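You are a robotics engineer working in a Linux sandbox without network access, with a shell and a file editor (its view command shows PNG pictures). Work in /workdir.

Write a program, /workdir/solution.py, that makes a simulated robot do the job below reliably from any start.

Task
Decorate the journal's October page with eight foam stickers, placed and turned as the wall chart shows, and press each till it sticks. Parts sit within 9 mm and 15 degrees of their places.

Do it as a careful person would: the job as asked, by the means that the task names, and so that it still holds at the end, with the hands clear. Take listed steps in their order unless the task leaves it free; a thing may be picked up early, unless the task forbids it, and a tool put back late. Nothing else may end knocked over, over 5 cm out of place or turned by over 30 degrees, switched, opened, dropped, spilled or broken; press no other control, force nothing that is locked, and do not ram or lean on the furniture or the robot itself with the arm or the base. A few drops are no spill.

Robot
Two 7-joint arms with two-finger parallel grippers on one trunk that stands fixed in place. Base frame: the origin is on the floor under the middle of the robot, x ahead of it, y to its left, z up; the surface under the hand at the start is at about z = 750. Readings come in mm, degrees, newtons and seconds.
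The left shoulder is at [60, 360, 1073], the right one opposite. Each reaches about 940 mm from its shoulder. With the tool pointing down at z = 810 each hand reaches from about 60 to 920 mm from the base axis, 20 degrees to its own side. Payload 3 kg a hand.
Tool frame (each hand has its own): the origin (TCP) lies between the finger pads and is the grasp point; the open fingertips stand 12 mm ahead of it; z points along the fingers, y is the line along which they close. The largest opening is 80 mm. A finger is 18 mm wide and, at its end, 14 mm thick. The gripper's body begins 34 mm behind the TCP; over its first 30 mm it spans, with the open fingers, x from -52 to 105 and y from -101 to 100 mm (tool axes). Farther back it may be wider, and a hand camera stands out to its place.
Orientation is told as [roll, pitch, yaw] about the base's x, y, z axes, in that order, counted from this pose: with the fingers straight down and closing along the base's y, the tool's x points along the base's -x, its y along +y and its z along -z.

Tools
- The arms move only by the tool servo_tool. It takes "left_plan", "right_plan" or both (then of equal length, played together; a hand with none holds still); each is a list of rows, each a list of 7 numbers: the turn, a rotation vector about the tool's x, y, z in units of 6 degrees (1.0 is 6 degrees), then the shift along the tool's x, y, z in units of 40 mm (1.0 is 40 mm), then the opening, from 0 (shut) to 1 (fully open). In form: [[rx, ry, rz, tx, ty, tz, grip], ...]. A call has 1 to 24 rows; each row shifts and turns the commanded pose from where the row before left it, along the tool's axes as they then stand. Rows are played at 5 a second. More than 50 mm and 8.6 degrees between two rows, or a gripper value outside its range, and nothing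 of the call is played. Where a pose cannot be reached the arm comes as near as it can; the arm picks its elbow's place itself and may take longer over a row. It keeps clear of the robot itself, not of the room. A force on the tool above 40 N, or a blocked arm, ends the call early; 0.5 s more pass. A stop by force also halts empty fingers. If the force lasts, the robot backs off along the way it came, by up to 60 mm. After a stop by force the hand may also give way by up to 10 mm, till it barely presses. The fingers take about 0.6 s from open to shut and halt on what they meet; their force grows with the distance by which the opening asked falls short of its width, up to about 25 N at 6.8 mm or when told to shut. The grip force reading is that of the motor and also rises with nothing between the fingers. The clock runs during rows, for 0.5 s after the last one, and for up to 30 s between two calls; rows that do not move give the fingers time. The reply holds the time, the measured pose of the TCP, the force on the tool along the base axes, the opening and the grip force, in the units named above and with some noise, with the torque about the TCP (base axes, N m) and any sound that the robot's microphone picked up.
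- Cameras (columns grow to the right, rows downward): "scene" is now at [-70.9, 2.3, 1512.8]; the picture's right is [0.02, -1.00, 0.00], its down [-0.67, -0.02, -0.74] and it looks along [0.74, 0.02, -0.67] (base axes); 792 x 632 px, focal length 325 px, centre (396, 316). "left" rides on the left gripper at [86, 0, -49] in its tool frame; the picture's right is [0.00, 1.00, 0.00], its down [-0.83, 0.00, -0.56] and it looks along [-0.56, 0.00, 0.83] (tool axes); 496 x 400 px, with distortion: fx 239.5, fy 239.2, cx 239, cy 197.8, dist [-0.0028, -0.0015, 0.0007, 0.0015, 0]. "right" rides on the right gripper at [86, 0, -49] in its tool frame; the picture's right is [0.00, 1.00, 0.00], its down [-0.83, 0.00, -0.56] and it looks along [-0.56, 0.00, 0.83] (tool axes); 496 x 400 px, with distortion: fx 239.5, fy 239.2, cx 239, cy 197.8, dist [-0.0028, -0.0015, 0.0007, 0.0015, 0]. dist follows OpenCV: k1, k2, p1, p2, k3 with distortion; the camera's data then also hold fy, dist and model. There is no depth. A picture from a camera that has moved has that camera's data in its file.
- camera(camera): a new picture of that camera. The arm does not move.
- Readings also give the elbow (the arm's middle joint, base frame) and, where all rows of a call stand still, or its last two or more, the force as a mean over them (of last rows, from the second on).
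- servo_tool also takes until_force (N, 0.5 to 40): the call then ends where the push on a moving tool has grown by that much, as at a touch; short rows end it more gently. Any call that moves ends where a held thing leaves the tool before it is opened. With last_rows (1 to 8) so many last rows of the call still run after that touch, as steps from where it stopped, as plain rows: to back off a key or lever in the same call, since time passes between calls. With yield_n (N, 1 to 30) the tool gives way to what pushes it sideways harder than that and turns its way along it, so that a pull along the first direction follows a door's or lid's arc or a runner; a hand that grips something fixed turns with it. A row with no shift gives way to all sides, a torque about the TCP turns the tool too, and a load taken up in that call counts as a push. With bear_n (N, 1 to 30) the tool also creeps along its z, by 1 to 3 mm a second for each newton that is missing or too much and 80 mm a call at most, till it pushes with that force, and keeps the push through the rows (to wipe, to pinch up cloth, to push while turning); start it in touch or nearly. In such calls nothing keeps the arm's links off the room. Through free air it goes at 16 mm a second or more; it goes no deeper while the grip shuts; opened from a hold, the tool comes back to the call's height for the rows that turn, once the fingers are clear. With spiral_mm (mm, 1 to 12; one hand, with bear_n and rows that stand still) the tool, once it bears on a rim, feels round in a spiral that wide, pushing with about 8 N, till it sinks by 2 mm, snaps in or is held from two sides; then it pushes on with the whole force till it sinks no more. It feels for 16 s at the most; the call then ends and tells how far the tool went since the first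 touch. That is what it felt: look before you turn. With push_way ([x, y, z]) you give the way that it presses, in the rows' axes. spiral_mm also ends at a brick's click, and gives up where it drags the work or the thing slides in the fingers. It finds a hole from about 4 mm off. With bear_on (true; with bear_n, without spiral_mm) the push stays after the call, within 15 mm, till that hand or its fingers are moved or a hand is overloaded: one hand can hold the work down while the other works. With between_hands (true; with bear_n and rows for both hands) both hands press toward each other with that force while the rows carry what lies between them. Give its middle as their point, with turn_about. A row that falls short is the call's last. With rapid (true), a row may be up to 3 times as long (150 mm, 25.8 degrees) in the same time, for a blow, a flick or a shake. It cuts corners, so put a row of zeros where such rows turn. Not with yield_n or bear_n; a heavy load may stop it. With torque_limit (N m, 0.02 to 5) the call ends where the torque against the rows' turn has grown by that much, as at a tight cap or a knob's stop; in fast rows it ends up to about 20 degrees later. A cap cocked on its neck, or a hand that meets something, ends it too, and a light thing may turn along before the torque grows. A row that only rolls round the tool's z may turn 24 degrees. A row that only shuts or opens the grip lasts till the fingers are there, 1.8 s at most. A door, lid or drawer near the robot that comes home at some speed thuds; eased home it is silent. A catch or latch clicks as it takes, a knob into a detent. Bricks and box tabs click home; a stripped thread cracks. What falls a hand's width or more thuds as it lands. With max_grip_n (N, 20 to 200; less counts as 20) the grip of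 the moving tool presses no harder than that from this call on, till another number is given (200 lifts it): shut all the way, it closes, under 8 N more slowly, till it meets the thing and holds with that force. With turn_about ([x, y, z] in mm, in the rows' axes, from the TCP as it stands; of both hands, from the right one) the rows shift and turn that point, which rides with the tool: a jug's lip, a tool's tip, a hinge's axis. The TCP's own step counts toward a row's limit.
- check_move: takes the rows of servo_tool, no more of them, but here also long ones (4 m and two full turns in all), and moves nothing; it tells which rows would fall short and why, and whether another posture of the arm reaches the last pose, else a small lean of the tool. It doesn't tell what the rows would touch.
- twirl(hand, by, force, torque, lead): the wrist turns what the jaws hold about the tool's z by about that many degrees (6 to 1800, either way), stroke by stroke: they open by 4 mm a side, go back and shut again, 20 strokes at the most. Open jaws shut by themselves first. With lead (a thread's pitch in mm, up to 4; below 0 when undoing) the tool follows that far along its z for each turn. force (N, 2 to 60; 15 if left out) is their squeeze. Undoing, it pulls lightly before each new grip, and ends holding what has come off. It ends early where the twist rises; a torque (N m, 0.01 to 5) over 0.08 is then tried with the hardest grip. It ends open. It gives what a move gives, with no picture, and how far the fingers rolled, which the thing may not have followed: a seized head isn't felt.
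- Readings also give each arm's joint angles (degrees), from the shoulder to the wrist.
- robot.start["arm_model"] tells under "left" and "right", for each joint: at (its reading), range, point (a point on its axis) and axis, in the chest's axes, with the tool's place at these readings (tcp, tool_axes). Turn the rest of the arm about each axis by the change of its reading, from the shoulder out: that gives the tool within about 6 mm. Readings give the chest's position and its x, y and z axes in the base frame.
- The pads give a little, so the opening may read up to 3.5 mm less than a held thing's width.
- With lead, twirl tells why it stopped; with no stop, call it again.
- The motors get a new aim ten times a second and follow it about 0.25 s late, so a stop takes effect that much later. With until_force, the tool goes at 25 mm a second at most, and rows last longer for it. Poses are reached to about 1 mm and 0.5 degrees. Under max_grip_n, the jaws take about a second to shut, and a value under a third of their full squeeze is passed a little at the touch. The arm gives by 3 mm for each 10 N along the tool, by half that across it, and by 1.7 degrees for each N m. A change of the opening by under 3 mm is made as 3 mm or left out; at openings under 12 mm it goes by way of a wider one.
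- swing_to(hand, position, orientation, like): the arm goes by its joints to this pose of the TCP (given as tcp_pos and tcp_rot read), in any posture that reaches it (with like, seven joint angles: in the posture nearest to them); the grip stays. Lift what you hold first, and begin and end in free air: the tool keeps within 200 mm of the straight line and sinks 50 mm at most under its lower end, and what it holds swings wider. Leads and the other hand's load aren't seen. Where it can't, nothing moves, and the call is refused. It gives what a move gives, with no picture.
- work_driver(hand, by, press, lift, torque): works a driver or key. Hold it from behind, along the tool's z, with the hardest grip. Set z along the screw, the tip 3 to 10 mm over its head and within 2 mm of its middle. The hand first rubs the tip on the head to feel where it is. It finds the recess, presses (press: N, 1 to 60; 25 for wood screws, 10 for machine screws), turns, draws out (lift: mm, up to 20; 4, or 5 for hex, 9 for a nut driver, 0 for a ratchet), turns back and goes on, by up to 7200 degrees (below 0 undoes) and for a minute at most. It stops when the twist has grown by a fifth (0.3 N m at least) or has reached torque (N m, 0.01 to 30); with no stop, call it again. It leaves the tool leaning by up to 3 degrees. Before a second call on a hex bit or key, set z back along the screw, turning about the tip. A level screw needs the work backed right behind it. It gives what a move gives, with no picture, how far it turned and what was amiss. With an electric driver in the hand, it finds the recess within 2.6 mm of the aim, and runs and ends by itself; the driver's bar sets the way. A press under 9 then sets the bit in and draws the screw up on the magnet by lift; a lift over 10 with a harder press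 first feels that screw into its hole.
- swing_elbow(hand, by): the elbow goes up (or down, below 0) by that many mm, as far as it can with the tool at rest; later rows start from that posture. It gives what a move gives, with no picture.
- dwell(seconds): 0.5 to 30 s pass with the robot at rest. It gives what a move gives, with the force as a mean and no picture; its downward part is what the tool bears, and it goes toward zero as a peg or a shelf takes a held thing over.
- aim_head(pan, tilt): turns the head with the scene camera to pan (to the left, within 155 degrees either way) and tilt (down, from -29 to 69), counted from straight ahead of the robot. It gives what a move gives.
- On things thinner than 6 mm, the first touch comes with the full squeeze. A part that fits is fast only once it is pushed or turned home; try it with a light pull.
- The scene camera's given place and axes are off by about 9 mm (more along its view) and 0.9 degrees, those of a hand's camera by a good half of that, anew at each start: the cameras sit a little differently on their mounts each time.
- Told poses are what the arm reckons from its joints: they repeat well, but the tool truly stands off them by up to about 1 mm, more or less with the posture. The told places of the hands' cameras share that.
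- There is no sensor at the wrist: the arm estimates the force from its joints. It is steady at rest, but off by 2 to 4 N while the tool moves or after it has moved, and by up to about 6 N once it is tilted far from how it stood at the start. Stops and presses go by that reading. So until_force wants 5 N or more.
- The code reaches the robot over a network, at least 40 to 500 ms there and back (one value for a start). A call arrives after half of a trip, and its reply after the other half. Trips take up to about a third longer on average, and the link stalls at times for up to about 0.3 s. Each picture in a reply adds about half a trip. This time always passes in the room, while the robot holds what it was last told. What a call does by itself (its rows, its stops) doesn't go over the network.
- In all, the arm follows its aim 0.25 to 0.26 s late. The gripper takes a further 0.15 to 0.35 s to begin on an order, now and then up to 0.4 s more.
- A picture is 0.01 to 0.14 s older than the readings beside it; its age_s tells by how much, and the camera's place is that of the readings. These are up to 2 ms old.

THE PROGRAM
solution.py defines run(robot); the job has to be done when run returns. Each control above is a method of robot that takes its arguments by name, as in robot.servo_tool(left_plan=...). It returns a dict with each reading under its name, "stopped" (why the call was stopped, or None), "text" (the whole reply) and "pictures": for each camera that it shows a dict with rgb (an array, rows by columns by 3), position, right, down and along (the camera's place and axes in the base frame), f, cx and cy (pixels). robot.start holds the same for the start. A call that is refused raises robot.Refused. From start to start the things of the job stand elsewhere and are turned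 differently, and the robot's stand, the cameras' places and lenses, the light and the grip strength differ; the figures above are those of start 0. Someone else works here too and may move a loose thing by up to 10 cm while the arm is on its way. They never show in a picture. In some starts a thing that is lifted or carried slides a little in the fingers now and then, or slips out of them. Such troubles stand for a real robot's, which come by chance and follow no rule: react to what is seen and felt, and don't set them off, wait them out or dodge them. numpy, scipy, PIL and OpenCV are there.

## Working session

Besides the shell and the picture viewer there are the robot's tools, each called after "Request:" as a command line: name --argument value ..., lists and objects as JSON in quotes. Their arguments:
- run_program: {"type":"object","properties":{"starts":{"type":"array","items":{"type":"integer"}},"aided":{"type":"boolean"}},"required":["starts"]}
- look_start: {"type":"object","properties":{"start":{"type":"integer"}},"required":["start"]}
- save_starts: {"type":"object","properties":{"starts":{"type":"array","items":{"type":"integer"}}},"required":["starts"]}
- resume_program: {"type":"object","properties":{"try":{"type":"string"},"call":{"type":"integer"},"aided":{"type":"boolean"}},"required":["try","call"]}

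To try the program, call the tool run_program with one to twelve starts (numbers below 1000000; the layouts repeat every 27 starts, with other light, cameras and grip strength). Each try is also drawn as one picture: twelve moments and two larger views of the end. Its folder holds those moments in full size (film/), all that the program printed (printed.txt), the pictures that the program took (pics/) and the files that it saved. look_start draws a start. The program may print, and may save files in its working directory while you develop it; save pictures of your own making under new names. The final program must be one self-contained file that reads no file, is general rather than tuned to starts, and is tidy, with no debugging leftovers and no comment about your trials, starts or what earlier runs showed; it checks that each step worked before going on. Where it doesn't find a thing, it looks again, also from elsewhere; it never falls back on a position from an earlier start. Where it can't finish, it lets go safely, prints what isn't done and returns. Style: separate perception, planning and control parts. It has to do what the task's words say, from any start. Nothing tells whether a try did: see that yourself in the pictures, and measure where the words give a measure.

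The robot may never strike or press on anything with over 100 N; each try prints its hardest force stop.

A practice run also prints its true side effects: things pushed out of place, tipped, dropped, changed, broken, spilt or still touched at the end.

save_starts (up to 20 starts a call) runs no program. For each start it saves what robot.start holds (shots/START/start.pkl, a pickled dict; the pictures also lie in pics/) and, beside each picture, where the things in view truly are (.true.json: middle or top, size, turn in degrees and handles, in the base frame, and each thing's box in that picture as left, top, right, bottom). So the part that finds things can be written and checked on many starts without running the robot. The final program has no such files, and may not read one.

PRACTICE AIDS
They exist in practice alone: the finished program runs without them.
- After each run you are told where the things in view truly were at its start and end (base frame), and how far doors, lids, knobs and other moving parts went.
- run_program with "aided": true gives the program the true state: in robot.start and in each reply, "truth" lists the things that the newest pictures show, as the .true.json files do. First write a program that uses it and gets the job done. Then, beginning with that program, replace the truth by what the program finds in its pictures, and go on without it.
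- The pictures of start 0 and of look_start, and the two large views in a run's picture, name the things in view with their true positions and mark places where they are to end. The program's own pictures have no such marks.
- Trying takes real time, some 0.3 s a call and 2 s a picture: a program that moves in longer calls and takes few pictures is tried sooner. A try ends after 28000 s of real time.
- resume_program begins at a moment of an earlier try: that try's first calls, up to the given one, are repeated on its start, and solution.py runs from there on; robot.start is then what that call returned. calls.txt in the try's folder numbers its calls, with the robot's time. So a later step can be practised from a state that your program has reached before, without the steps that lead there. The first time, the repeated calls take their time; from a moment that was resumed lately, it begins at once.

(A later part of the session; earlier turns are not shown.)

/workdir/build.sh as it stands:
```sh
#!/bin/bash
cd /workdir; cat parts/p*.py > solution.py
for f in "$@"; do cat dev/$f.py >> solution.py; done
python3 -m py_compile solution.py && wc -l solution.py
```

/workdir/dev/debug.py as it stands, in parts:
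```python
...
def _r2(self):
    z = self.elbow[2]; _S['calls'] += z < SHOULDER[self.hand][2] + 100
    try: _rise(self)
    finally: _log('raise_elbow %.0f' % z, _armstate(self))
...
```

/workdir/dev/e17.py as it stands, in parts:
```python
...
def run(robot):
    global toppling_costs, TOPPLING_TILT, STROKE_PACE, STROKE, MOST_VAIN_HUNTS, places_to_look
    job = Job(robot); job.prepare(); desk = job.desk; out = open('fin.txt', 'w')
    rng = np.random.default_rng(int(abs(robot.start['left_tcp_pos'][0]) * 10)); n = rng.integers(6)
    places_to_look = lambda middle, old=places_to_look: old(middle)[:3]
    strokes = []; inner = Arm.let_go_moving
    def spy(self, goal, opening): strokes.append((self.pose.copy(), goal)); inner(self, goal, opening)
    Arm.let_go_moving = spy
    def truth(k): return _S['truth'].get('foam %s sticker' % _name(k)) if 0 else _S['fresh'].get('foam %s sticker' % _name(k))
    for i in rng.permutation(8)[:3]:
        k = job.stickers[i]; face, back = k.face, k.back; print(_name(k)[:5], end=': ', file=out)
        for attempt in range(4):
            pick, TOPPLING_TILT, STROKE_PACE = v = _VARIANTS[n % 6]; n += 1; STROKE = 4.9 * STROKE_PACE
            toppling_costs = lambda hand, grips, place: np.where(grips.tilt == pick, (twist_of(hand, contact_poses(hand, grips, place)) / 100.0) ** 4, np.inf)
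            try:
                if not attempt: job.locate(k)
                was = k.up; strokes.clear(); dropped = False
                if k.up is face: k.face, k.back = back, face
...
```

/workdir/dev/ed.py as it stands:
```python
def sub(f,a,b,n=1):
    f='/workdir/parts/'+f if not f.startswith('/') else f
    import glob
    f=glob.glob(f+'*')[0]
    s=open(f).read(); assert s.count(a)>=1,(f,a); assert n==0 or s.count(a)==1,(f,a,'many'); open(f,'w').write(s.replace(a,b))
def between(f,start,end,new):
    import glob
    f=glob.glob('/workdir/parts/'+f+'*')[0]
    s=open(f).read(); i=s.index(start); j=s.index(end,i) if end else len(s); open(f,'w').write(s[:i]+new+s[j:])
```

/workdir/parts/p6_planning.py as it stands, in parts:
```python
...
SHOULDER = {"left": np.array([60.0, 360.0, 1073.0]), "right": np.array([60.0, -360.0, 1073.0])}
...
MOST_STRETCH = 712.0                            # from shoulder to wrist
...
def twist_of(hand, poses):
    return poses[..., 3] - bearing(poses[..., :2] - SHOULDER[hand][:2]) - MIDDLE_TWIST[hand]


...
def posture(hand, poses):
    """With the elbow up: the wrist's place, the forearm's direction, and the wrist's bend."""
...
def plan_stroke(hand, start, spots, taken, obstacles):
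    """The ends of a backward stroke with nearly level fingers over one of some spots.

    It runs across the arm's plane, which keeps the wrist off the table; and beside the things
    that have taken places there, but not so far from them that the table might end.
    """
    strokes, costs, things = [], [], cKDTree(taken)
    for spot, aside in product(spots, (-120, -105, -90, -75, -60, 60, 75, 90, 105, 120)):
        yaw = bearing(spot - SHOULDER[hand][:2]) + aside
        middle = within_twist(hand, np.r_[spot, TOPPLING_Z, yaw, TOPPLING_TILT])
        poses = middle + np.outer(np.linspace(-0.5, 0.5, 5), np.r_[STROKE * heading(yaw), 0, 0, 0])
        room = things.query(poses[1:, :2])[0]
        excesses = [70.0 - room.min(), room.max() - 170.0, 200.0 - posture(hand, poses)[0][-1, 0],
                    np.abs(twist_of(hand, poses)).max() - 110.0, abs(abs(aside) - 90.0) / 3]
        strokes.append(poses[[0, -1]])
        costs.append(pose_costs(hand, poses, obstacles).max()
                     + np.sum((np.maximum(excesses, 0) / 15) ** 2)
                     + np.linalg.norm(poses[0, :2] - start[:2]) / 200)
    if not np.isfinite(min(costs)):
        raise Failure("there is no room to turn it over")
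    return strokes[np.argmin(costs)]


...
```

Request:
run_program --starts '[0,3,10,14,21,24,6,2]' --aided true

```text
start 0: the program crashed; ended at 152 s after 82 calls; force stops 0; side effects: none; picture: runs/026_start0/film.png
truly, at the start (base frame, mm): foam ice cream sticker middle [848.0, -97.0, 780.0], turned -99.0 degrees; foam donut sticker middle [730.0, -22.0, 780.0], turned -99.0 degrees; foam ice lolly sticker middle [789.0, -31.0, 780.0], turned -99.0 degrees; foam macaron sticker middle [856.0, -41.0, 780.0], turned -99.0 degrees; foam cupcake sticker middle [713.0, -133.0, 780.0], turned -99.0 degrees; foam cheesecake sticker middle [781.0, -86.0, 780.0], turned -99.0 degrees; foam chocolate cake sticker middle [772.0, -142.0, 780.0], turned -99.0 degrees; foam strawberry sticker middle [721.0, -78.0, 780.0], turned -99.0 degrees; thermal printer design dial middle [629.0, -252.0, 807.0], turned to -0.0 degrees (shut -45.0, open 45.0); print key middle [627.0, -280.0, 802.0], slid to -0.0 (shut 0.0, open 2.0); thermal printer power switch middle [625.0, -299.0, 805.0], slid to 0.0 (shut 0.0, open 10.0); thermal printer lid middle [699.0, -280.0, 805.0], turned to -0.0 degrees (shut 0.0, open 105.0); thermal printer middle [642.0, -280.0, 778.0], turned -90.0 degrees; magenta gel pen cap middle [658.0, 103.0, 885.0], turned 67.0 degrees; pink highlighter cap middle [675.0, 135.0, 866.0], turned 77.0 degrees; grey fineliner cap middle [704.0, 147.0, 879.0], turned 170.0 degrees
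truly, at the end (base frame, mm): 
truly, parts that move: thermal printer design dial turns from -45 (shut) to 45 (open) degrees: -0 at the start, -0 to -0 on the way, -0 at the end; print key slides from 0 (shut) to 2 (open) mm: -0 at the start, -0 to -0 on the way, -0 at the end; thermal printer power switch slides from 0 (shut) to 10 (open) mm: 0 at the start, 0 to 0 on the way, 0 at the end; thermal printer lid turns from 0 (shut) to 105 (open) degrees: -0 at the start, -0 to -0 on the way, -0 at the end; sticker sheet fold turns from 0 (shut) to 70 (open) degrees: 0 at the start, 0 to 0 on the way, 0 at the end; sticker pack end flap turns from 0 (shut) to 178 (open) degrees: -0 at the start, -0 to -0 on the way, -0 at the end; sticker sheet fold turns from 0 (shut) to 70 (open) degrees: -0 at the start, -0 to -0 on the way, -0 at the end; sticker sheet fold turns from 0 (shut) to 70 (open) degrees: 0 at the start, 0 to 0 on the way, 0 at the end
Traceback (most recent call last):
  File "solution.py", line 2192, in run
    job.locate(k); t = truth(k)
    ~~~~~~~~~~^^^
  File "solution.py", line 2098, in outer
    r = inner(self, *a, **k)
  File "solution.py", line 1705, in locate
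    view = self.overview(desk.places[sticker].xy, desk.places[sticker].z, 220.0)
  File "solution.py", line 1561, in overview
    return self.travel(hand, pose).look()
           ~~~~~~~~~~~~~~~~~~~~~~~~~~~~^^
  File "solution.py", line 2146, in _l2
    print(json.dumps([_S['calls'], self.hand, self.opening, {n: [t['centre'], t['yaw'], t['tilt']] for n, t in _S['fresh'].items() if n.startswith('foam')}]), file=_TRUTH, flush=True)
          ~~~~~~~~~~^^^^^^^^^^^^^^^^^^^^^^^^^^^^^^^^^^^^^^^^^^^^^^^^^^^^^^^^^^^^^^^^^^^^^^^^^^^^^^^^^^^^^^^^^^^^^^^^^^^^^^^^^^^^^^^^^^^^^^^^^^^^^^^^^^^^^^^^^
TypeError: Object of type int64 is not JSON serializable

start 3: the program crashed; ended at 114 s after 64 calls; force stops 0; side effects: none; picture: runs/026_start3/film.png
truly, at the start (base frame, mm): foam ice cream sticker middle [881.0, -170.0, 780.0], turned -90.0 degrees; foam donut sticker middle [752.0, -114.0, 780.0], turned -90.0 degrees; foam ice lolly sticker middle [812.0, -114.0, 780.0], turned -90.0 degrees; foam macaron sticker middle [880.0, -114.0, 780.0], turned -90.0 degrees; foam cupcake sticker middle [753.0, -226.0, 780.0], turned -90.0 degrees; foam cheesecake sticker middle [813.0, -170.0, 780.0], turned -90.0 degrees; foam chocolate cake sticker middle [813.0, -226.0, 780.0], turned -90.0 degrees; foam strawberry sticker middle [753.0, -170.0, 780.0], turned -90.0 degrees; grey fineliner cap middle [704.0, 47.0, 879.0], turned 170.0 degrees; pink highlighter cap middle [675.0, 35.0, 866.0], turned 77.0 degrees; tracker page fold middle [606.0, 217.0, 764.0], turned to 0.0 degrees (shut 0.0, open 60.0); tracker page fold middle [606.0, 241.0, 766.0], turned to -0.6 degrees (shut 0.0, open 60.0); tracker page middle [606.0, 205.0, 761.0], turned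 to -0.3 degrees (shut 0.0, open 124.0); magenta gel pen cap middle [658.0, 3.0, 885.0], turned 67.0 degrees; tracker page fold middle [606.0, 281.0, 763.0], turned to 0.8 degrees (shut 0.0, open 60.0); mint highlighter cap middle [728.0, 25.0, 866.0], turned 119.0 degrees
truly, at the end (base frame, mm): foam ice cream sticker middle [881.0, -170.0, 780.0], turned -90.0 degrees; foam donut sticker middle [752.0, -114.0, 780.0], turned -90.0 degrees; foam ice lolly sticker middle [441.0, -31.0, 752.0], turned -41.0 degrees; foam macaron sticker middle [880.0, -114.0, 780.0], turned -90.0 degrees; foam cupcake sticker middle [753.0, -226.0, 780.0], turned -90.0 degrees; foam cheesecake sticker middle [813.0, -170.0, 780.0], turned -90.0 degrees; foam chocolate cake sticker middle [813.0, -226.0, 780.0], turned -90.0 degrees; foam strawberry sticker middle [753.0, -170.0, 780.0], turned -90.0 degrees; purple pen cap middle [597.0, -5.0, 755.0], turned 16.0 degrees; magenta gel pen cap middle [658.0, 3.0, 885.0], turned 67.0 degrees; pencil middle [560.0, -200.0, 754.0], turned -12.0 degrees; black fineliner cap middle [669.0, -21.0, 879.0], turned 64.0 degrees; star sticker sheet middle [600.0, 590.0, 750.0], turned -97.0 degrees; washi tape roll middle [535.0, 518.0, 757.0], turned -20.0 degrees; magenta gel pen middle [668.0, 4.0, 827.0], turned 67.0 degrees; red star sticker middle [637.0, 568.0, 750.0], turned -97.0 degrees
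truly, parts that move: tracker page fold turns from 0 (shut) to 60 (open) degrees: 0 at the start, 0 to 0 on the way, 0 at the end; tracker page fold turns from 0 (shut) to 60 (open) degrees: -0.6 at the start, -0.6 to -0.6 on the way, -0.6 at the end; tracker page turns from 0 (shut) to 124 (open) degrees: -0.3 at the start, -0.3 to -0.3 on the way, -0.3 at the end; tracker page fold turns from 0 (shut) to 60 (open) degrees: 0.8 at the start, 0.8 to 0.8 on the way, 0.8 at the end; sticker pack end flap turns from 0 (shut) to 178 (open) degrees: -0 at the start, -0 to -0 on the way, -0 at the end; thermal printer power switch slides from 0 (shut) to 10 (open) mm: 0 at the start, 0 to 0 on the way, 0 at the end; print key slides from 0 (shut) to 2 (open) mm: -0 at the start, -0 to -0 on the way, -0 at the end; thermal printer design dial turns from -45 (shut) to 45 (open) degrees: -0 at the start, -0 to -0 on the way, -0 at the end
Traceback (most recent call last):
  File "solution.py", line 2192, in run
    job.locate(k); t = truth(k)
    ~~~~~~~~~~^^^
  File "solution.py", line 2098, in outer
    r = inner(self, *a, **k)
  File "solution.py", line 1705, in locate
    view = self.overview(desk.places[sticker].xy, desk.places[sticker].z, 220.0)
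  File "solution.py", line 1561, in overview
    return self.travel(hand, pose).look()
           ~~~~~~~~~~~~~~~~~~~~~~~~~~~~^^
  File "solution.py", line 2146, in _l2
    print(json.dumps([_S['calls'], self.hand, self.opening, {n: [t['centre'], t['yaw'], t['tilt']] for n, t in _S['fresh'].items() if n.startswith('foam')}]), file=_TRUTH, flush=True)
          ~~~~~~~~~~^^^^^^^^^^^^^^^^^^^^^^^^^^^^^^^^^^^^^^^^^^^^^^^^^^^^^^^^^^^^^^^^^^^^^^^^^^^^^^^^^^^^^^^^^^^^^^^^^^^^^^^^^^^^^^^^^^^^^^^^^^^^^^^^^^^^^^^^^
TypeError: Object of type int64 is not JSON serializable

start 10: the program crashed; ended at 172 s after 73 calls; force stops 0; side effects: none; picture: runs/026_start10/film.png
truly, at the start (base frame, mm): foam ice cream sticker middle [828.0, 9.0, 780.0], turned -96.0 degrees; foam donut sticker middle [706.0, 78.0, 780.0], turned -96.0 degrees; foam ice lolly sticker middle [766.0, 72.0, 780.0], turned -96.0 degrees; foam macaron sticker middle [834.0, 65.0, 780.0], turned -96.0 degrees; foam cupcake sticker middle [695.0, -33.0, 780.0], turned -96.0 degrees; foam cheesecake sticker middle [760.0, 16.0, 780.0], turned -96.0 degrees; foam chocolate cake sticker middle [754.0, -39.0, 780.0], turned -96.0 degrees; foam strawberry sticker middle [701.0, 23.0, 780.0], turned -96.0 degrees; magenta gel pen cap middle [658.0, 203.0, 885.0], turned 67.0 degrees; black fineliner cap middle [669.0, 179.0, 879.0], turned 64.0 degrees; pink highlighter cap middle [675.0, 235.0, 866.0], turned 77.0 degrees; blue fineliner cap middle [693.0, 168.0, 879.0], turned 82.0 degrees; thermal printer design dial middle [629.0, -152.0, 807.0], turned to -0.0 degrees (shut -45.0, open 45.0); grey fineliner cap middle [704.0, 247.0, 879.0], turned 170.0 degrees; print key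 middle [627.0, -180.0, 802.0], slid to -0.0 (shut 0.0, open 2.0); thermal printer power switch middle [625.0, -199.0, 805.0], slid to 0.0 (shut 0.0, open 10.0)
truly, at the end (base frame, mm): foam ice cream sticker middle [828.0, 9.0, 780.0], turned -96.0 degrees; foam donut sticker middle [706.0, 78.0, 780.0], turned -96.0 degrees; foam ice lolly sticker middle [766.0, 72.0, 780.0], turned -96.0 degrees; foam macaron sticker middle [834.0, 65.0, 780.0], turned -96.0 degrees; foam cupcake sticker middle [695.0, -33.0, 780.0], turned -96.0 degrees; foam cheesecake sticker middle [428.0, 221.0, 752.0], turned 129.0 degrees; foam chocolate cake sticker middle [754.0, -39.0, 780.0], turned -96.0 degrees; foam strawberry sticker middle [700.0, 23.0, 780.0], turned -96.0 degrees; purple pen cap middle [542.0, 140.0, 755.0], turned 22.0 degrees; pencil middle [560.0, 0.0, 754.0], turned -12.0 degrees; october page middle [605.0, 329.0, 757.0], turned to -0.0 degrees (shut 0.0, open 178.0); blank page middle [605.0, 329.0, 756.0], turned to -0.0 degrees (shut 0.0, open 178.0); bullet journal middle [605.0, 330.0, 753.0], turned -90.0 degrees; striped planet sticker middle [521.0, 429.0, 766.0], turned -90.0 degrees; tracker page middle [606.0, 405.0, 761.0], turned to -0.3 degrees (shut 0.0, open 124.0); tracker page fold middle [606.0, 417.0, 764.0], turned to 0.0 degrees (shut 0.0, open 60.0)
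truly, parts that move: thermal printer design dial turns from -45 (shut) to 45 (open) degrees: -0 at the start, -0 to -0 on the way, -0 at the end; print key slides from 0 (shut) to 2 (open) mm: -0 at the start, -0 to -0 on the way, -0 at the end; thermal printer power switch slides from 0 (shut) to 10 (open) mm: 0 at the start, 0 to 0 on the way, 0 at the end; sticker sheet fold turns from 0 (shut) to 70 (open) degrees: 0 at the start, 0 to 0 on the way, 0 at the end; sticker pack end flap turns from 0 (shut) to 178 (open) degrees: -0 at the start, -0 to -0 on the way, -0 at the end; sticker book cover turns from 0 (shut) to 175 (open) degrees: -0 at the start, -0 to -0 on the way, -0 at the end; sticker sheet fold turns from 0 (shut) to 70 (open) degrees: -0 at the start, -0 to -0 on the way, -0 at the end; tracker page fold turns from 0 (shut) to 60 (open) degrees: 0.9 at the start, 0 to 0.9 on the way, 0 at the end
Traceback (most recent call last):
  File "solution.py", line 2192, in run
    job.locate(k); t = truth(k)
    ~~~~~~~~~~^^^
  File "solution.py", line 2098, in outer
    r = inner(self, *a, **k)
  File "solution.py", line 1705, in locate
    view = self.overview(desk.places[sticker].xy, desk.places[sticker].z, 220.0)
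  File "solution.py", line 1561, in overview
    return self.travel(hand, pose).look()
           ~~~~~~~~~~~~~~~~~~~~~~~~~~~~^^
  File "solution.py", line 2146, in _l2
    print(json.dumps([_S['calls'], self.hand, self.opening, {n: [t['centre'], t['yaw'], t['tilt']] for n, t in _S['fresh'].items() if n.startswith('foam')}]), file=_TRUTH, flush=True)
          ~~~~~~~~~~^^^^^^^^^^^^^^^^^^^^^^^^^^^^^^^^^^^^^^^^^^^^^^^^^^^^^^^^^^^^^^^^^^^^^^^^^^^^^^^^^^^^^^^^^^^^^^^^^^^^^^^^^^^^^^^^^^^^^^^^^^^^^^^^^^^^^^^^^
TypeError: Object of type int64 is not JSON serializable

start 14: the program crashed; ended at 129 s after 65 calls; force stops 0; side effects: none; picture: runs/026_start14/film.png
truly, at the start (base frame, mm): foam ice cream sticker middle [851.0, 14.0, 780.0], turned -89.0 degrees; foam donut sticker middle [721.0, 67.0, 780.0], turned -89.0 degrees; foam ice lolly sticker middle [781.0, 68.0, 780.0], turned -89.0 degrees; foam macaron sticker middle [849.0, 70.0, 780.0], turned -89.0 degrees; foam cupcake sticker middle [724.0, -45.0, 780.0], turned -89.0 degrees; foam cheesecake sticker middle [783.0, 12.0, 780.0], turned -89.0 degrees; foam chocolate cake sticker middle [784.0, -44.0, 780.0], turned -89.0 degrees; foam strawberry sticker middle [723.0, 11.0, 780.0], turned -89.0 degrees; magenta gel pen cap middle [658.0, 203.0, 885.0], turned 67.0 degrees; pink highlighter cap middle [675.0, 235.0, 866.0], turned 77.0 degrees; black fineliner cap middle [669.0, 179.0, 879.0], turned 64.0 degrees; grey fineliner cap middle [704.0, 247.0, 879.0], turned 170.0 degrees; blue fineliner cap middle [693.0, 168.0, 879.0], turned 82.0 degrees; thermal printer design dial middle [629.0, -152.0, 807.0], turned to -0.0 degrees (shut -45.0, open 45.0); magenta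 gel pen middle [668.0, 204.0, 827.0], turned 67.0 degrees; print key middle [627.0, -180.0, 802.0], slid to -0.0 (shut 0.0, open 2.0)
truly, at the end (base frame, mm): foam ice cream sticker middle [851.0, 14.0, 780.0], turned -88.0 degrees; foam donut sticker middle [424.0, 126.0, 752.0], turned 112.0 degrees; foam ice lolly sticker middle [781.0, 68.0, 780.0], turned -88.0 degrees; foam macaron sticker middle [849.0, 70.0, 780.0], turned -88.0 degrees; foam cupcake sticker middle [724.0, -46.0, 780.0], turned -88.0 degrees; foam cheesecake sticker middle [782.0, 12.0, 780.0], turned -88.0 degrees; foam chocolate cake sticker middle [784.0, -44.0, 780.0], turned -88.0 degrees; foam strawberry sticker middle [722.0, 10.0, 780.0], turned -88.0 degrees; purple pen cap middle [523.0, 63.0, 755.0], turned 31.0 degrees; pencil middle [560.0, 0.0, 754.0], turned -12.0 degrees; black fineliner cap middle [669.0, 179.0, 879.0], turned 64.0 degrees; macaron sticker middle [562.0, 579.0, 761.0], turned -91.0 degrees; cheesecake sticker middle [557.0, 618.0, 762.0], turned -94.0 degrees; ice cream sticker middle [617.0, 586.0, 758.0], turned -94.0 degrees; sticker book cover middle [570.0, 595.0, 757.0], turned to -0.0 degrees (shut 0.0, open 175.0); tracker page fold middle [606.0, 522.0, 759.0], turned to 0.9 degrees (shut 0.0, open 60.0)
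truly, parts that move: thermal printer design dial turns from -45 (shut) to 45 (open) degrees: -0 at the start, -0 to -0 on the way, -0 at the end; print key slides from 0 (shut) to 2 (open) mm: -0 at the start, -0 to -0 on the way, -0 at the end; thermal printer power switch slides from 0 (shut) to 10 (open) mm: 0 at the start, 0 to 0 on the way, 0 at the end; thermal printer lid turns from 0 (shut) to 105 (open) degrees: -0 at the start, -0 to -0 on the way, -0 at the end; sticker sheet fold turns from 0 (shut) to 70 (open) degrees: 0 at the start, 0 to 0 on the way, -0 at the end; sticker pack end flap turns from 0 (shut) to 178 (open) degrees: -0 at the start, -0 to -0 on the way, -0 at the end; sticker sheet fold turns from 0 (shut) to 70 (open) degrees: 0 at the start, 0 to 0 on the way, 0 at the end; sticker book cover turns from 0 (shut) to 175 (open) degrees: -0 at the start, -0 to -0 on the way, -0 at the end
Traceback (most recent call last):
  File "solution.py", line 2192, in run
    job.locate(k); t = truth(k)
    ~~~~~~~~~~^^^
  File "solution.py", line 2098, in outer
    r = inner(self, *a, **k)
  File "solution.py", line 1705, in locate
    view = self.overview(desk.places[sticker].xy, desk.places[sticker].z, 220.0)
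  File "solution.py", line 1561, in overview
    return self.travel(hand, pose).look()
           ~~~~~~~~~~~~~~~~~~~~~~~~~~~~^^
  File "solution.py", line 2146, in _l2
    print(json.dumps([_S['calls'], self.hand, self.opening, {n: [t['centre'], t['yaw'], t['tilt']] for n, t in _S['fresh'].items() if n.startswith('foam')}]), file=_TRUTH, flush=True)
          ~~~~~~~~~~^^^^^^^^^^^^^^^^^^^^^^^^^^^^^^^^^^^^^^^^^^^^^^^^^^^^^^^^^^^^^^^^^^^^^^^^^^^^^^^^^^^^^^^^^^^^^^^^^^^^^^^^^^^^^^^^^^^^^^^^^^^^^^^^^^^^^^^^^
TypeError: Object of type int64 is not JSON serializable

start 21: the program crashed; ended at 116 s after 60 calls; force stops 0; side effects: none; picture: runs/026_start21/film.png
truly, at the start (base frame, mm): foam ice cream sticker middle [823.0, -8.0, 780.0], turned -87.0 degrees; foam donut sticker middle [691.0, 41.0, 780.0], turned -87.0 degrees; foam ice lolly sticker middle [751.0, 45.0, 780.0], turned -87.0 degrees; foam macaron sticker middle [819.0, 48.0, 780.0], turned -87.0 degrees; foam cupcake sticker middle [697.0, -71.0, 780.0], turned -87.0 degrees; foam cheesecake sticker middle [754.0, -11.0, 780.0], turned -87.0 degrees; foam chocolate cake sticker middle [757.0, -67.0, 780.0], turned -87.0 degrees; foam strawberry sticker middle [694.0, -15.0, 780.0], turned -87.0 degrees; thermal printer design dial middle [629.0, -202.0, 807.0], turned to -0.0 degrees (shut -45.0, open 45.0); print key middle [627.0, -230.0, 802.0], slid to -0.0 (shut 0.0, open 2.0); thermal printer power switch middle [625.0, -249.0, 805.0], slid to 0.0 (shut 0.0, open 10.0); magenta gel pen cap middle [658.0, 153.0, 885.0], turned 67.0 degrees; pink highlighter cap middle [675.0, 185.0, 866.0], turned 77.0 degrees; grey fineliner cap middle [704.0, 197.0, 879.0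], turned 170.0 degrees; thermal printer lid middle [699.0, -230.0, 805.0], turned to -0.0 degrees (shut 0.0, open 105.0); black fineliner cap middle [669.0, 129.0, 879.0], turned 64.0 degrees
truly, at the end (base frame, mm): foam ice cream sticker middle [823.0, -8.0, 780.0], turned -87.0 degrees; foam donut sticker middle [421.0, 109.0, 752.0], turned 55.0 degrees; foam ice lolly sticker middle [751.0, 44.0, 780.0], turned -87.0 degrees; foam macaron sticker middle [819.0, 48.0, 780.0], turned -87.0 degrees; foam cupcake sticker middle [698.0, -71.0, 780.0], turned -87.0 degrees; foam cheesecake sticker middle [754.0, -11.0, 780.0], turned -87.0 degrees; foam chocolate cake sticker middle [757.0, -67.0, 780.0], turned -87.0 degrees; foam strawberry sticker middle [694.0, -15.0, 780.0], turned -87.0 degrees; purple pen cap middle [554.0, 86.0, 755.0], turned 33.0 degrees; magenta gel pen cap middle [658.0, 153.0, 885.0], turned 67.0 degrees; pencil middle [560.0, -50.0, 754.0], turned -12.0 degrees; black fineliner cap middle [669.0, 129.0, 879.0], turned 64.0 degrees; cheesecake sticker middle [557.0, 568.0, 762.0], turned -94.0 degrees; sticker sheet fold middle [572.0, 563.0, 761.0], turned to 0.0 degrees (shut 0.0, open 70.0); cupcake sticker middle [558.0, 598.0, 762.0], turned -94.0 degrees; sticker sheet fold middle [541.0, 565.0, 762.0], turned to -0.0 degrees (shut 0.0, open 70.0)
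truly, parts that move: thermal printer design dial turns from -45 (shut) to 45 (open) degrees: -0 at the start, -0 to -0 on the way, -0 at the end; print key slides from 0 (shut) to 2 (open) mm: -0 at the start, -0 to -0 on the way, -0 at the end; thermal printer power switch slides from 0 (shut) to 10 (open) mm: 0 at the start, 0 to 0 on the way, 0 at the end; thermal printer lid turns from 0 (shut) to 105 (open) degrees: -0 at the start, -0 to -0 on the way, -0 at the end; sticker sheet fold turns from 0 (shut) to 70 (open) degrees: 0 at the start, 0 to 0 on the way, 0 at the end; sticker pack end flap turns from 0 (shut) to 178 (open) degrees: -0 at the start, -0 to -0 on the way, -0 at the end; sticker sheet fold turns from 0 (shut) to 70 (open) degrees: -0 at the start, -0 to -0 on the way, -0 at the end; sticker sheet fold turns from 0 (shut) to 70 (open) degrees: 0 at the start, 0 to 0 on the way, 0 at the end
Traceback (most recent call last):
  File "solution.py", line 2192, in run
    job.locate(k); t = truth(k)
    ~~~~~~~~~~^^^
  File "solution.py", line 2098, in outer
    r = inner(self, *a, **k)
  File "solution.py", line 1705, in locate
    view = self.overview(desk.places[sticker].xy, desk.places[sticker].z, 220.0)
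  File "solution.py", line 1561, in overview
    return self.travel(hand, pose).look()
           ~~~~~~~~~~~~~~~~~~~~~~~~~~~~^^
  File "solution.py", line 2146, in _l2
    print(json.dumps([_S['calls'], self.hand, self.opening, {n: [t['centre'], t['yaw'], t['tilt']] for n, t in _S['fresh'].items() if n.startswith('foam')}]), file=_TRUTH, flush=True)
          ~~~~~~~~~~^^^^^^^^^^^^^^^^^^^^^^^^^^^^^^^^^^^^^^^^^^^^^^^^^^^^^^^^^^^^^^^^^^^^^^^^^^^^^^^^^^^^^^^^^^^^^^^^^^^^^^^^^^^^^^^^^^^^^^^^^^^^^^^^^^^^^^^^^
TypeError: Object of type int64 is not JSON serializable

start 24: the program crashed; ended at 124 s after 59 calls; force stops 0; side effects: none; picture: runs/026_start24/film.png
truly, at the start (base frame, mm): foam ice cream sticker middle [880.0, -180.0, 780.0], turned -88.0 degrees; foam donut sticker middle [749.0, -130.0, 780.0], turned -88.0 degrees; foam ice lolly sticker middle [809.0, -127.0, 780.0], turned -88.0 degrees; foam macaron sticker middle [877.0, -124.0, 780.0], turned -88.0 degrees; foam cupcake sticker middle [754.0, -241.0, 780.0], turned -88.0 degrees; foam cheesecake sticker middle [811.0, -183.0, 780.0], turned -88.0 degrees; foam chocolate cake sticker middle [814.0, -239.0, 780.0], turned -88.0 degrees; foam strawberry sticker middle [751.0, -186.0, 780.0], turned -88.0 degrees; thermal printer design dial middle [679.0, -352.0, 807.0], turned to -0.0 degrees (shut -45.0, open 45.0); thermal printer power switch middle [675.0, -399.0, 805.0], slid to 0.0 (shut 0.0, open 10.0); print key middle [677.0, -380.0, 802.0], slid to -0.0 (shut 0.0, open 2.0); grey fineliner cap middle [754.0, 47.0, 879.0], turned 170.0 degrees; magenta gel pen cap middle [708.0, 3.0, 885.0], turned 67.0 degrees; pink highlighter cap middle [725.0, 35.0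, 866.0], turned 77.0 degrees; thermal printer lid middle [749.0, -380.0, 805.0], turned to -0.0 degrees (shut 0.0, open 105.0); thermal printer middle [692.0, -380.0, 778.0], turned -90.0 degrees
truly, at the end (base frame, mm): foam ice cream sticker middle [880.0, -180.0, 780.0], turned -88.0 degrees; foam donut sticker middle [749.0, -130.0, 780.0], turned -88.0 degrees; foam ice lolly sticker middle [809.0, -127.0, 780.0], turned -88.0 degrees; foam macaron sticker middle [877.0, -124.0, 780.0], turned -88.0 degrees; foam cupcake sticker middle [754.0, -241.0, 780.0], turned -88.0 degrees; foam cheesecake sticker middle [811.0, -183.0, 780.0], turned -88.0 degrees; foam chocolate cake sticker middle [475.0, -84.0, 752.0], turned 76.0 degrees; foam strawberry sticker middle [751.0, -186.0, 780.0], turned -88.0 degrees; purple pen cap middle [608.0, -112.0, 755.0], turned 29.0 degrees; magenta gel pen cap middle [708.0, 3.0, 885.0], turned 67.0 degrees; pencil middle [610.0, -200.0, 754.0], turned -12.0 degrees; black fineliner cap middle [719.0, -21.0, 879.0], turned 64.0 degrees; washi tape roll middle [585.0, 518.0, 757.0], turned -20.0 degrees; magenta gel pen middle [718.0, 4.0, 827.0], turned 67.0 degrees; pink highlighter cap middle [725.0, 35.0, 866.0], turned 77.0 degrees; blue star sticker middle [648.0, 573.0, 750.0], turned -97.0 degrees
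truly, parts that move: thermal printer design dial turns from -45 (shut) to 45 (open) degrees: -0 at the start, -0 to -0 on the way, -0 at the end; thermal printer power switch slides from 0 (shut) to 10 (open) mm: 0 at the start, 0 to 0 on the way, 0 at the end; print key slides from 0 (shut) to 2 (open) mm: -0 at the start, -0 to -0 on the way, -0 at the end; thermal printer lid turns from 0 (shut) to 105 (open) degrees: -0 at the start, -0 to -0 on the way, -0 at the end; sticker pack end flap turns from 0 (shut) to 178 (open) degrees: -0 at the start, -0 to -0 on the way, -0 at the end; tracker page fold turns from 0 (shut) to 60 (open) degrees: -0.6 at the start, -0.6 to 0 on the way, 0 at the end; tracker page fold turns from 0 (shut) to 60 (open) degrees: -0.6 at the start, -0.6 to -0.6 on the way, -0.6 at the end; tracker page fold turns from 0 (shut) to 60 (open) degrees: 0 at the start, 0 to 0 on the way, 0 at the end
Traceback (most recent call last):
  File "solution.py", line 2192, in run
    job.locate(k); t = truth(k)
    ~~~~~~~~~~^^^
  File "solution.py", line 2098, in outer
    r = inner(self, *a, **k)
  File "solution.py", line 1705, in locate
    view = self.overview(desk.places[sticker].xy, desk.places[sticker].z, 220.0)
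  File "solution.py", line 1561, in overview
    return self.travel(hand, pose).look()
           ~~~~~~~~~~~~~~~~~~~~~~~~~~~~^^
  File "solution.py", line 2146, in _l2
    print(json.dumps([_S['calls'], self.hand, self.opening, {n: [t['centre'], t['yaw'], t['tilt']] for n, t in _S['fresh'].items() if n.startswith('foam')}]), file=_TRUTH, flush=True)
          ~~~~~~~~~~^^^^^^^^^^^^^^^^^^^^^^^^^^^^^^^^^^^^^^^^^^^^^^^^^^^^^^^^^^^^^^^^^^^^^^^^^^^^^^^^^^^^^^^^^^^^^^^^^^^^^^^^^^^^^^^^^^^^^^^^^^^^^^^^^^^^^^^^^
TypeError: Object of type int64 is not JSON serializable

start 6: the program crashed; ended at 114 s after 60 calls; force stops 0; side effects: none; picture: runs/026_start6/film.png
truly, at the start (base frame, mm): foam ice cream sticker middle [851.0, -66.0, 780.0], turned -83.0 degrees; foam donut sticker middle [716.0, -27.0, 780.0], turned -83.0 degrees; foam ice lolly sticker middle [776.0, -20.0, 780.0], turned -83.0 degrees; foam macaron sticker middle [843.0, -11.0, 780.0], turned -83.0 degrees; foam cupcake sticker middle [731.0, -138.0, 780.0], turned -83.0 degrees; foam cheesecake sticker middle [783.0, -75.0, 780.0], turned -83.0 degrees; foam chocolate cake sticker middle [790.0, -131.0, 780.0], turned -83.0 degrees; foam strawberry sticker middle [723.0, -83.0, 780.0], turned -83.0 degrees; thermal printer design dial middle [629.0, -252.0, 807.0], turned to -0.0 degrees (shut -45.0, open 45.0); print key middle [627.0, -280.0, 802.0], slid to -0.0 (shut 0.0, open 2.0); thermal printer power switch middle [625.0, -299.0, 805.0], slid to 0.0 (shut 0.0, open 10.0); thermal printer lid middle [699.0, -280.0, 805.0], turned to -0.0 degrees (shut 0.0, open 105.0); thermal printer middle [642.0, -280.0, 778.0], turned -90.0 degrees; magenta gel pen cap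 middle [658.0, 103.0, 885.0], turned 67.0 degrees; pink highlighter cap middle [675.0, 135.0, 866.0], turned 77.0 degrees; black fineliner cap middle [669.0, 79.0, 879.0], turned 64.0 degrees
truly, at the end (base frame, mm): foam ice cream sticker middle [851.0, -66.0, 780.0], turned -82.0 degrees; foam donut sticker middle [717.0, -27.0, 780.0], turned -82.0 degrees; foam ice lolly sticker middle [776.0, -20.0, 780.0], turned -82.0 degrees; foam macaron sticker middle [843.0, -11.0, 780.0], turned -82.0 degrees; foam cupcake sticker middle [449.0, 28.0, 752.0], turned -83.0 degrees; foam cheesecake sticker middle [783.0, -75.0, 780.0], turned -82.0 degrees; foam chocolate cake sticker middle [791.0, -131.0, 780.0], turned -82.0 degrees; foam strawberry sticker middle [724.0, -83.0, 780.0], turned -82.0 degrees; purple pen cap middle [563.0, 34.0, 755.0], turned 24.0 degrees; magenta gel pen cap middle [658.0, 103.0, 885.0], turned 67.0 degrees; black fineliner cap middle [669.0, 79.0, 879.0], turned 64.0 degrees; donut sticker middle [606.0, 541.0, 759.0], turned -94.0 degrees; cheesecake sticker middle [557.0, 518.0, 762.0], turned -94.0 degrees; pink highlighter cap middle [675.0, 135.0, 866.0], turned 77.0 degrees; sticker sheet fold middle [572.0, 513.0, 761.0], turned to 0.0 degrees (shut 0.0, open 70.0); sticker pack end flap middle [535.0, 516.0, 764.0], turned to -0.0 degrees (shut 0.0, open 178.0)
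truly, parts that move: thermal printer design dial turns from -45 (shut) to 45 (open) degrees: -0 at the start, -0 to -0 on the way, -0 at the end; print key slides from 0 (shut) to 2 (open) mm: -0 at the start, -0 to -0 on the way, -0 at the end; thermal printer power switch slides from 0 (shut) to 10 (open) mm: 0 at the start, 0 to 0 on the way, 0 at the end; thermal printer lid turns from 0 (shut) to 105 (open) degrees: -0 at the start, -0 to -0 on the way, -0 at the end; sticker sheet fold turns from 0 (shut) to 70 (open) degrees: 0 at the start, 0 to 0 on the way, 0 at the end; sticker pack end flap turns from 0 (shut) to 178 (open) degrees: -0 at the start, -0 to -0 on the way, -0 at the end; sticker sheet fold turns from 0 (shut) to 70 (open) degrees: -0 at the start, -0 to -0 on the way, -0 at the end; sticker sheet fold turns from 0 (shut) to 70 (open) degrees: 0 at the start, 0 to 0 on the way, 0 at the end
Traceback (most recent call last):
  File "solution.py", line 2192, in run
    job.locate(k); t = truth(k)
    ~~~~~~~~~~^^^
  File "solution.py", line 2098, in outer
    r = inner(self, *a, **k)
  File "solution.py", line 1705, in locate
    view = self.overview(desk.places[sticker].xy, desk.places[sticker].z, 220.0)
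  File "solution.py", line 1561, in overview
    return self.travel(hand, pose).look()
           ~~~~~~~~~~~~~~~~~~~~~~~~~~~~^^
  File "solution.py", line 2146, in _l2
    print(json.dumps([_S['calls'], self.hand, self.opening, {n: [t['centre'], t['yaw'], t['tilt']] for n, t in _S['fresh'].items() if n.startswith('foam')}]), file=_TRUTH, flush=True)
          ~~~~~~~~~~^^^^^^^^^^^^^^^^^^^^^^^^^^^^^^^^^^^^^^^^^^^^^^^^^^^^^^^^^^^^^^^^^^^^^^^^^^^^^^^^^^^^^^^^^^^^^^^^^^^^^^^^^^^^^^^^^^^^^^^^^^^^^^^^^^^^^^^^^
TypeError: Object of type int64 is not JSON serializable

start 2: the program crashed; ended at 120 s after 60 calls; force stops 0; side effects: none; picture: runs/026_start2/film.png
truly, at the start (base frame, mm): foam ice cream sticker middle [832.0, -176.0, 780.0], turned -91.0 degrees; foam donut sticker middle [705.0, -117.0, 780.0], turned -91.0 degrees; foam ice lolly sticker middle [765.0, -118.0, 780.0], turned -91.0 degrees; foam macaron sticker middle [833.0, -120.0, 780.0], turned -91.0 degrees; foam cupcake sticker middle [702.0, -228.0, 780.0], turned -91.0 degrees; foam cheesecake sticker middle [763.0, -174.0, 780.0], turned -91.0 degrees; foam chocolate cake sticker middle [762.0, -230.0, 780.0], turned -91.0 degrees; foam strawberry sticker middle [703.0, -172.0, 780.0], turned -91.0 degrees; grey fineliner cap middle [704.0, 47.0, 879.0], turned 170.0 degrees; magenta gel pen cap middle [658.0, 3.0, 885.0], turned 67.0 degrees; pink highlighter cap middle [675.0, 35.0, 866.0], turned 77.0 degrees; mint highlighter cap middle [728.0, 25.0, 866.0], turned 119.0 degrees; black fineliner cap middle [669.0, -21.0, 879.0], turned 64.0 degrees; blue fineliner cap middle [693.0, -32.0, 879.0], turned 82.0 degrees; lilac highlighter cap middle [724.0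, -15.0, 866.0], turned 78.0 degrees; thermal printer design dial middle [629.0, -352.0, 807.0], turned to -0.0 degrees (shut -45.0, open 45.0)
truly, at the end (base frame, mm): 
truly, parts that move: thermal printer design dial turns from -45 (shut) to 45 (open) degrees: -0 at the start, -0 to -0 on the way, -0 at the end; print key slides from 0 (shut) to 2 (open) mm: -0 at the start, -0 to -0 on the way, -0 at the end; thermal printer power switch slides from 0 (shut) to 10 (open) mm: 0 at the start, 0 to 0 on the way, 0 at the end; thermal printer lid turns from 0 (shut) to 105 (open) degrees: -0 at the start, -0 to -0 on the way, -0 at the end; tracker page fold turns from 0 (shut) to 60 (open) degrees: -0.6 at the start, -0.6 to -0.6 on the way, -0.6 at the end; tracker page fold turns from 0 (shut) to 60 (open) degrees: 0 at the start, 0 to 0 on the way, 0 at the end; tracker page fold turns from 0 (shut) to 60 (open) degrees: 0 at the start, 0 to 0 on the way, 0 at the end
Traceback (most recent call last):
  File "solution.py", line 2192, in run
    job.locate(k); t = truth(k)
    ~~~~~~~~~~^^^
  File "solution.py", line 2098, in outer
    r = inner(self, *a, **k)
  File "solution.py", line 1705, in locate
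    view = self.overview(desk.places[sticker].xy, desk.places[sticker].z, 220.0)
  File "solution.py", line 1561, in overview
    return self.travel(hand, pose).look()
           ~~~~~~~~~~~~~~~~~~~~~~~~~~~~^^
  File "solution.py", line 2146, in _l2
    print(json.dumps([_S['calls'], self.hand, self.opening, {n: [t['centre'], t['yaw'], t['tilt']] for n, t in _S['fresh'].items() if n.startswith('foam')}]), file=_TRUTH, flush=True)
          ~~~~~~~~~~^^^^^^^^^^^^^^^^^^^^^^^^^^^^^^^^^^^^^^^^^^^^^^^^^^^^^^^^^^^^^^^^^^^^^^^^^^^^^^^^^^^^^^^^^^^^^^^^^^^^^^^^^^^^^^^^^^^^^^^^^^^^^^^^^^^^^^^^^
TypeError: Object of type int64 is not JSON serializable
```

```bash
cd /workdir && sed -i "s/_S\['calls'\] += z < SHOULDER\[self.hand\]\[2\] + 100/_S['calls'] += int(z < SHOULDER[self.hand][2] + 100)/" dev/debug.py && grep -h -E 'raise_elbow|let_go_moving|STOP|!!' runs/026_start*/log.txt | cut -c1-230 | head -20; sed -i 's/rng.permutation(8)\[:3\]/rng.permutation(8)[:4]/' dev/e17.py; ./build.sh debug e17
```

```text
 140.9 c76        raise_elbow 1223 right pose [477.   38.6 866.7 127.4  79.9] F [-0.1 -0.4  0.5] open 40.3 asked 39.0 sq 3.1 elbow [ 46  48  20  95 -74 107 -29] z1223
 144.2 c78         let_go_moving [370.8 179.1 806.  127.2  80. ] 68.50 -> None right pose [379.  168.2 805.8 126.6  80. ] F [ 0.  -0.6  0.4] open 68.2 asked 68.5 sq 0.1 elbow [ 64  73  21  58 -71 119 -35] z1091
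 152.0 c82    !! locate TypeError Object of type int64 is not JSON serializable
 126.8 c57        STOP stopped in row 6 (left hand): the held thing left the tool; the comman left pose [760.4  19.6 792.2 -55.   -0.1] F [1.1 1.  0.4] open 17.3 asked 16.5 sq 3.0 elbow [  5  71  38  55 -41  64 -14] z1110
 142.7 c62        raise_elbow 1272 left pose [434.7 296.8 866.  -97.2  80.2] F [-1.1  1.  -4.5] open 17.9 asked 16.5 sq 4.5 elbow [-85 -42 125 139 -34  66 -34] z1272
 146.9 c64         let_go_moving [411.7 122.4 806.  -97.5  80. ] 46.07 -> None left pose [411.7 121.6 806.9 -97.6  79.9] F [-1.5  1.4 -3.9] open 45.7 asked 46.1 sq 0.1 elbow [-87 -55 141 112 -19  84 -35] z1201
 171.3 c72    !! locate TypeError Object of type int64 is not JSON serializable
  96.6 c51        STOP stopped in row 7 (right hand): the held thing left the tool; the comma right pose [718.9  70.3 791.  103.5 -20.1] F [0.8 3.6 3.3] open 20.5 asked 23.2 sq 16.2 elbow [  9  68  32  62 -13  49 -72] z1123
 116.8 c59        raise_elbow 1216 right pose [481.9  58.4 866.2 127.8  80.1] F [-0.8 -0.   1.3] open 27.2 asked 26.4 sq 1.2 elbow [ 54  49  11  91 -69 103 -33] z1216
 120.3 c61         let_go_moving [373.6 197.5 806.  128.   80. ] 58.15 -> None right pose [389.4 177.6 806.8 128.2  80. ] F [-2.1 -1.  -0.6] open 58.1 asked 58.2 sq 0.0 elbow [ 69  72  11  57 -66 115 -38] z1090
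 128.5 c65    !! locate TypeError Object of type int64 is not JSON serializable
 107.3 c54        raise_elbow 1291 right pose [ 460.1 -116.6  866.6  128.8   80.3] F [ 0.1  0.7 -1.3] open 27.4 asked 26.8 sq 3.4 elbow [ 22  35  34 127 -81 102 -18] z1291
 111.3 c56         let_go_moving [386.3 -24.6 806.  128.6  80. ] 60.82 -> None right pose [386.3 -25.  805.9 128.6  79.7] F [-0.8  2.  -1.4] open 60.4 asked 60.8 sq 0.1 elbow [ 34  51  36 112 -76 112 -12] z1217
 119.5 c60    !! locate TypeError Object of type int64 is not JSON serializable
 103.9 c54        raise_elbow 1246 right pose [497.6 -16.9 866.6 125.2  80. ] F [-0.7  1.1  0.6] open 28.2 asked 27.0 sq 3.1 elbow [ 44  43  16 103 -72 101 -28] z1246
 107.4 c56         let_go_moving [362.1 175.8 806.  124.9  80. ] 61.04 -> None right pose [371.3 161.  806.7 124.7  79.9] F [0.2 1.4 0.1] open 61.2 asked 61.0 sq 0.1 elbow [ 65  71  18  60 -67 119 -33] z1098
 115.4 c60    !! locate TypeError Object of type int64 is not JSON serializable
  97.7 c49        STOP stopped in row 7 (right hand): the held thing left the tool; the comma right pose [ 813.1 -245.3  787.4   94.6   -7.8] F [ 1.9 -0.9  1.3] open 19.0 asked 18.5 sq 2.9 elbow [-18  70  42  64 -37  58 -73] z1124
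 110.6 c53        raise_elbow 1276 right pose [ 523.5 -141.9  866.9  124.9   79.9] F [-1.6  2.9  1.3] open 19.8 asked 18.5 sq 5.7 elbow [ 14  39  34 121 -87 103 -22] z1276
 114.9 c55         let_go_moving [422.5   2.6 806.  125.1  80. ] 52.47 -> None right pose [423.4   3.  805.7 125.2  80. ] F [-1.3  4.7  1.8] open 52.6 asked 52.5 sq 0.1 elbow [ 33  57  37 101 -79 116 -17] z1186
2199 solution.py
```

```bash
cd /workdir && python3 - <<'EOF'
exec(open('/workdir/dev/ed.py').read())
sub('p6','''        room = things.query(poses[1:, :2])[0]
        excesses = [70.0 - room.min(), room.max() - 170.0, 200.0 - posture(hand, poses)[0][-1, 0],
                    np.abs(twist_of(hand, poses)).max() - 110.0, abs(abs(aside) - 90.0) / 3]
''','''        room, wrist = things.query(poses[1:, :2])[0], posture(hand, poses)[0][-1]
        excesses = [70.0 - room.min(), room.max() - 170.0, 200.0 - wrist[0],
                    np.linalg.norm(wrist - SHOULDER[hand]) - MOST_STRETCH + 80.0,
                    np.abs(twist_of(hand, poses)).max() - 110.0, abs(abs(aside) - 90.0) / 3]
''')
EOF
./build.sh debug e17
```

```text
2200 solution.py
```

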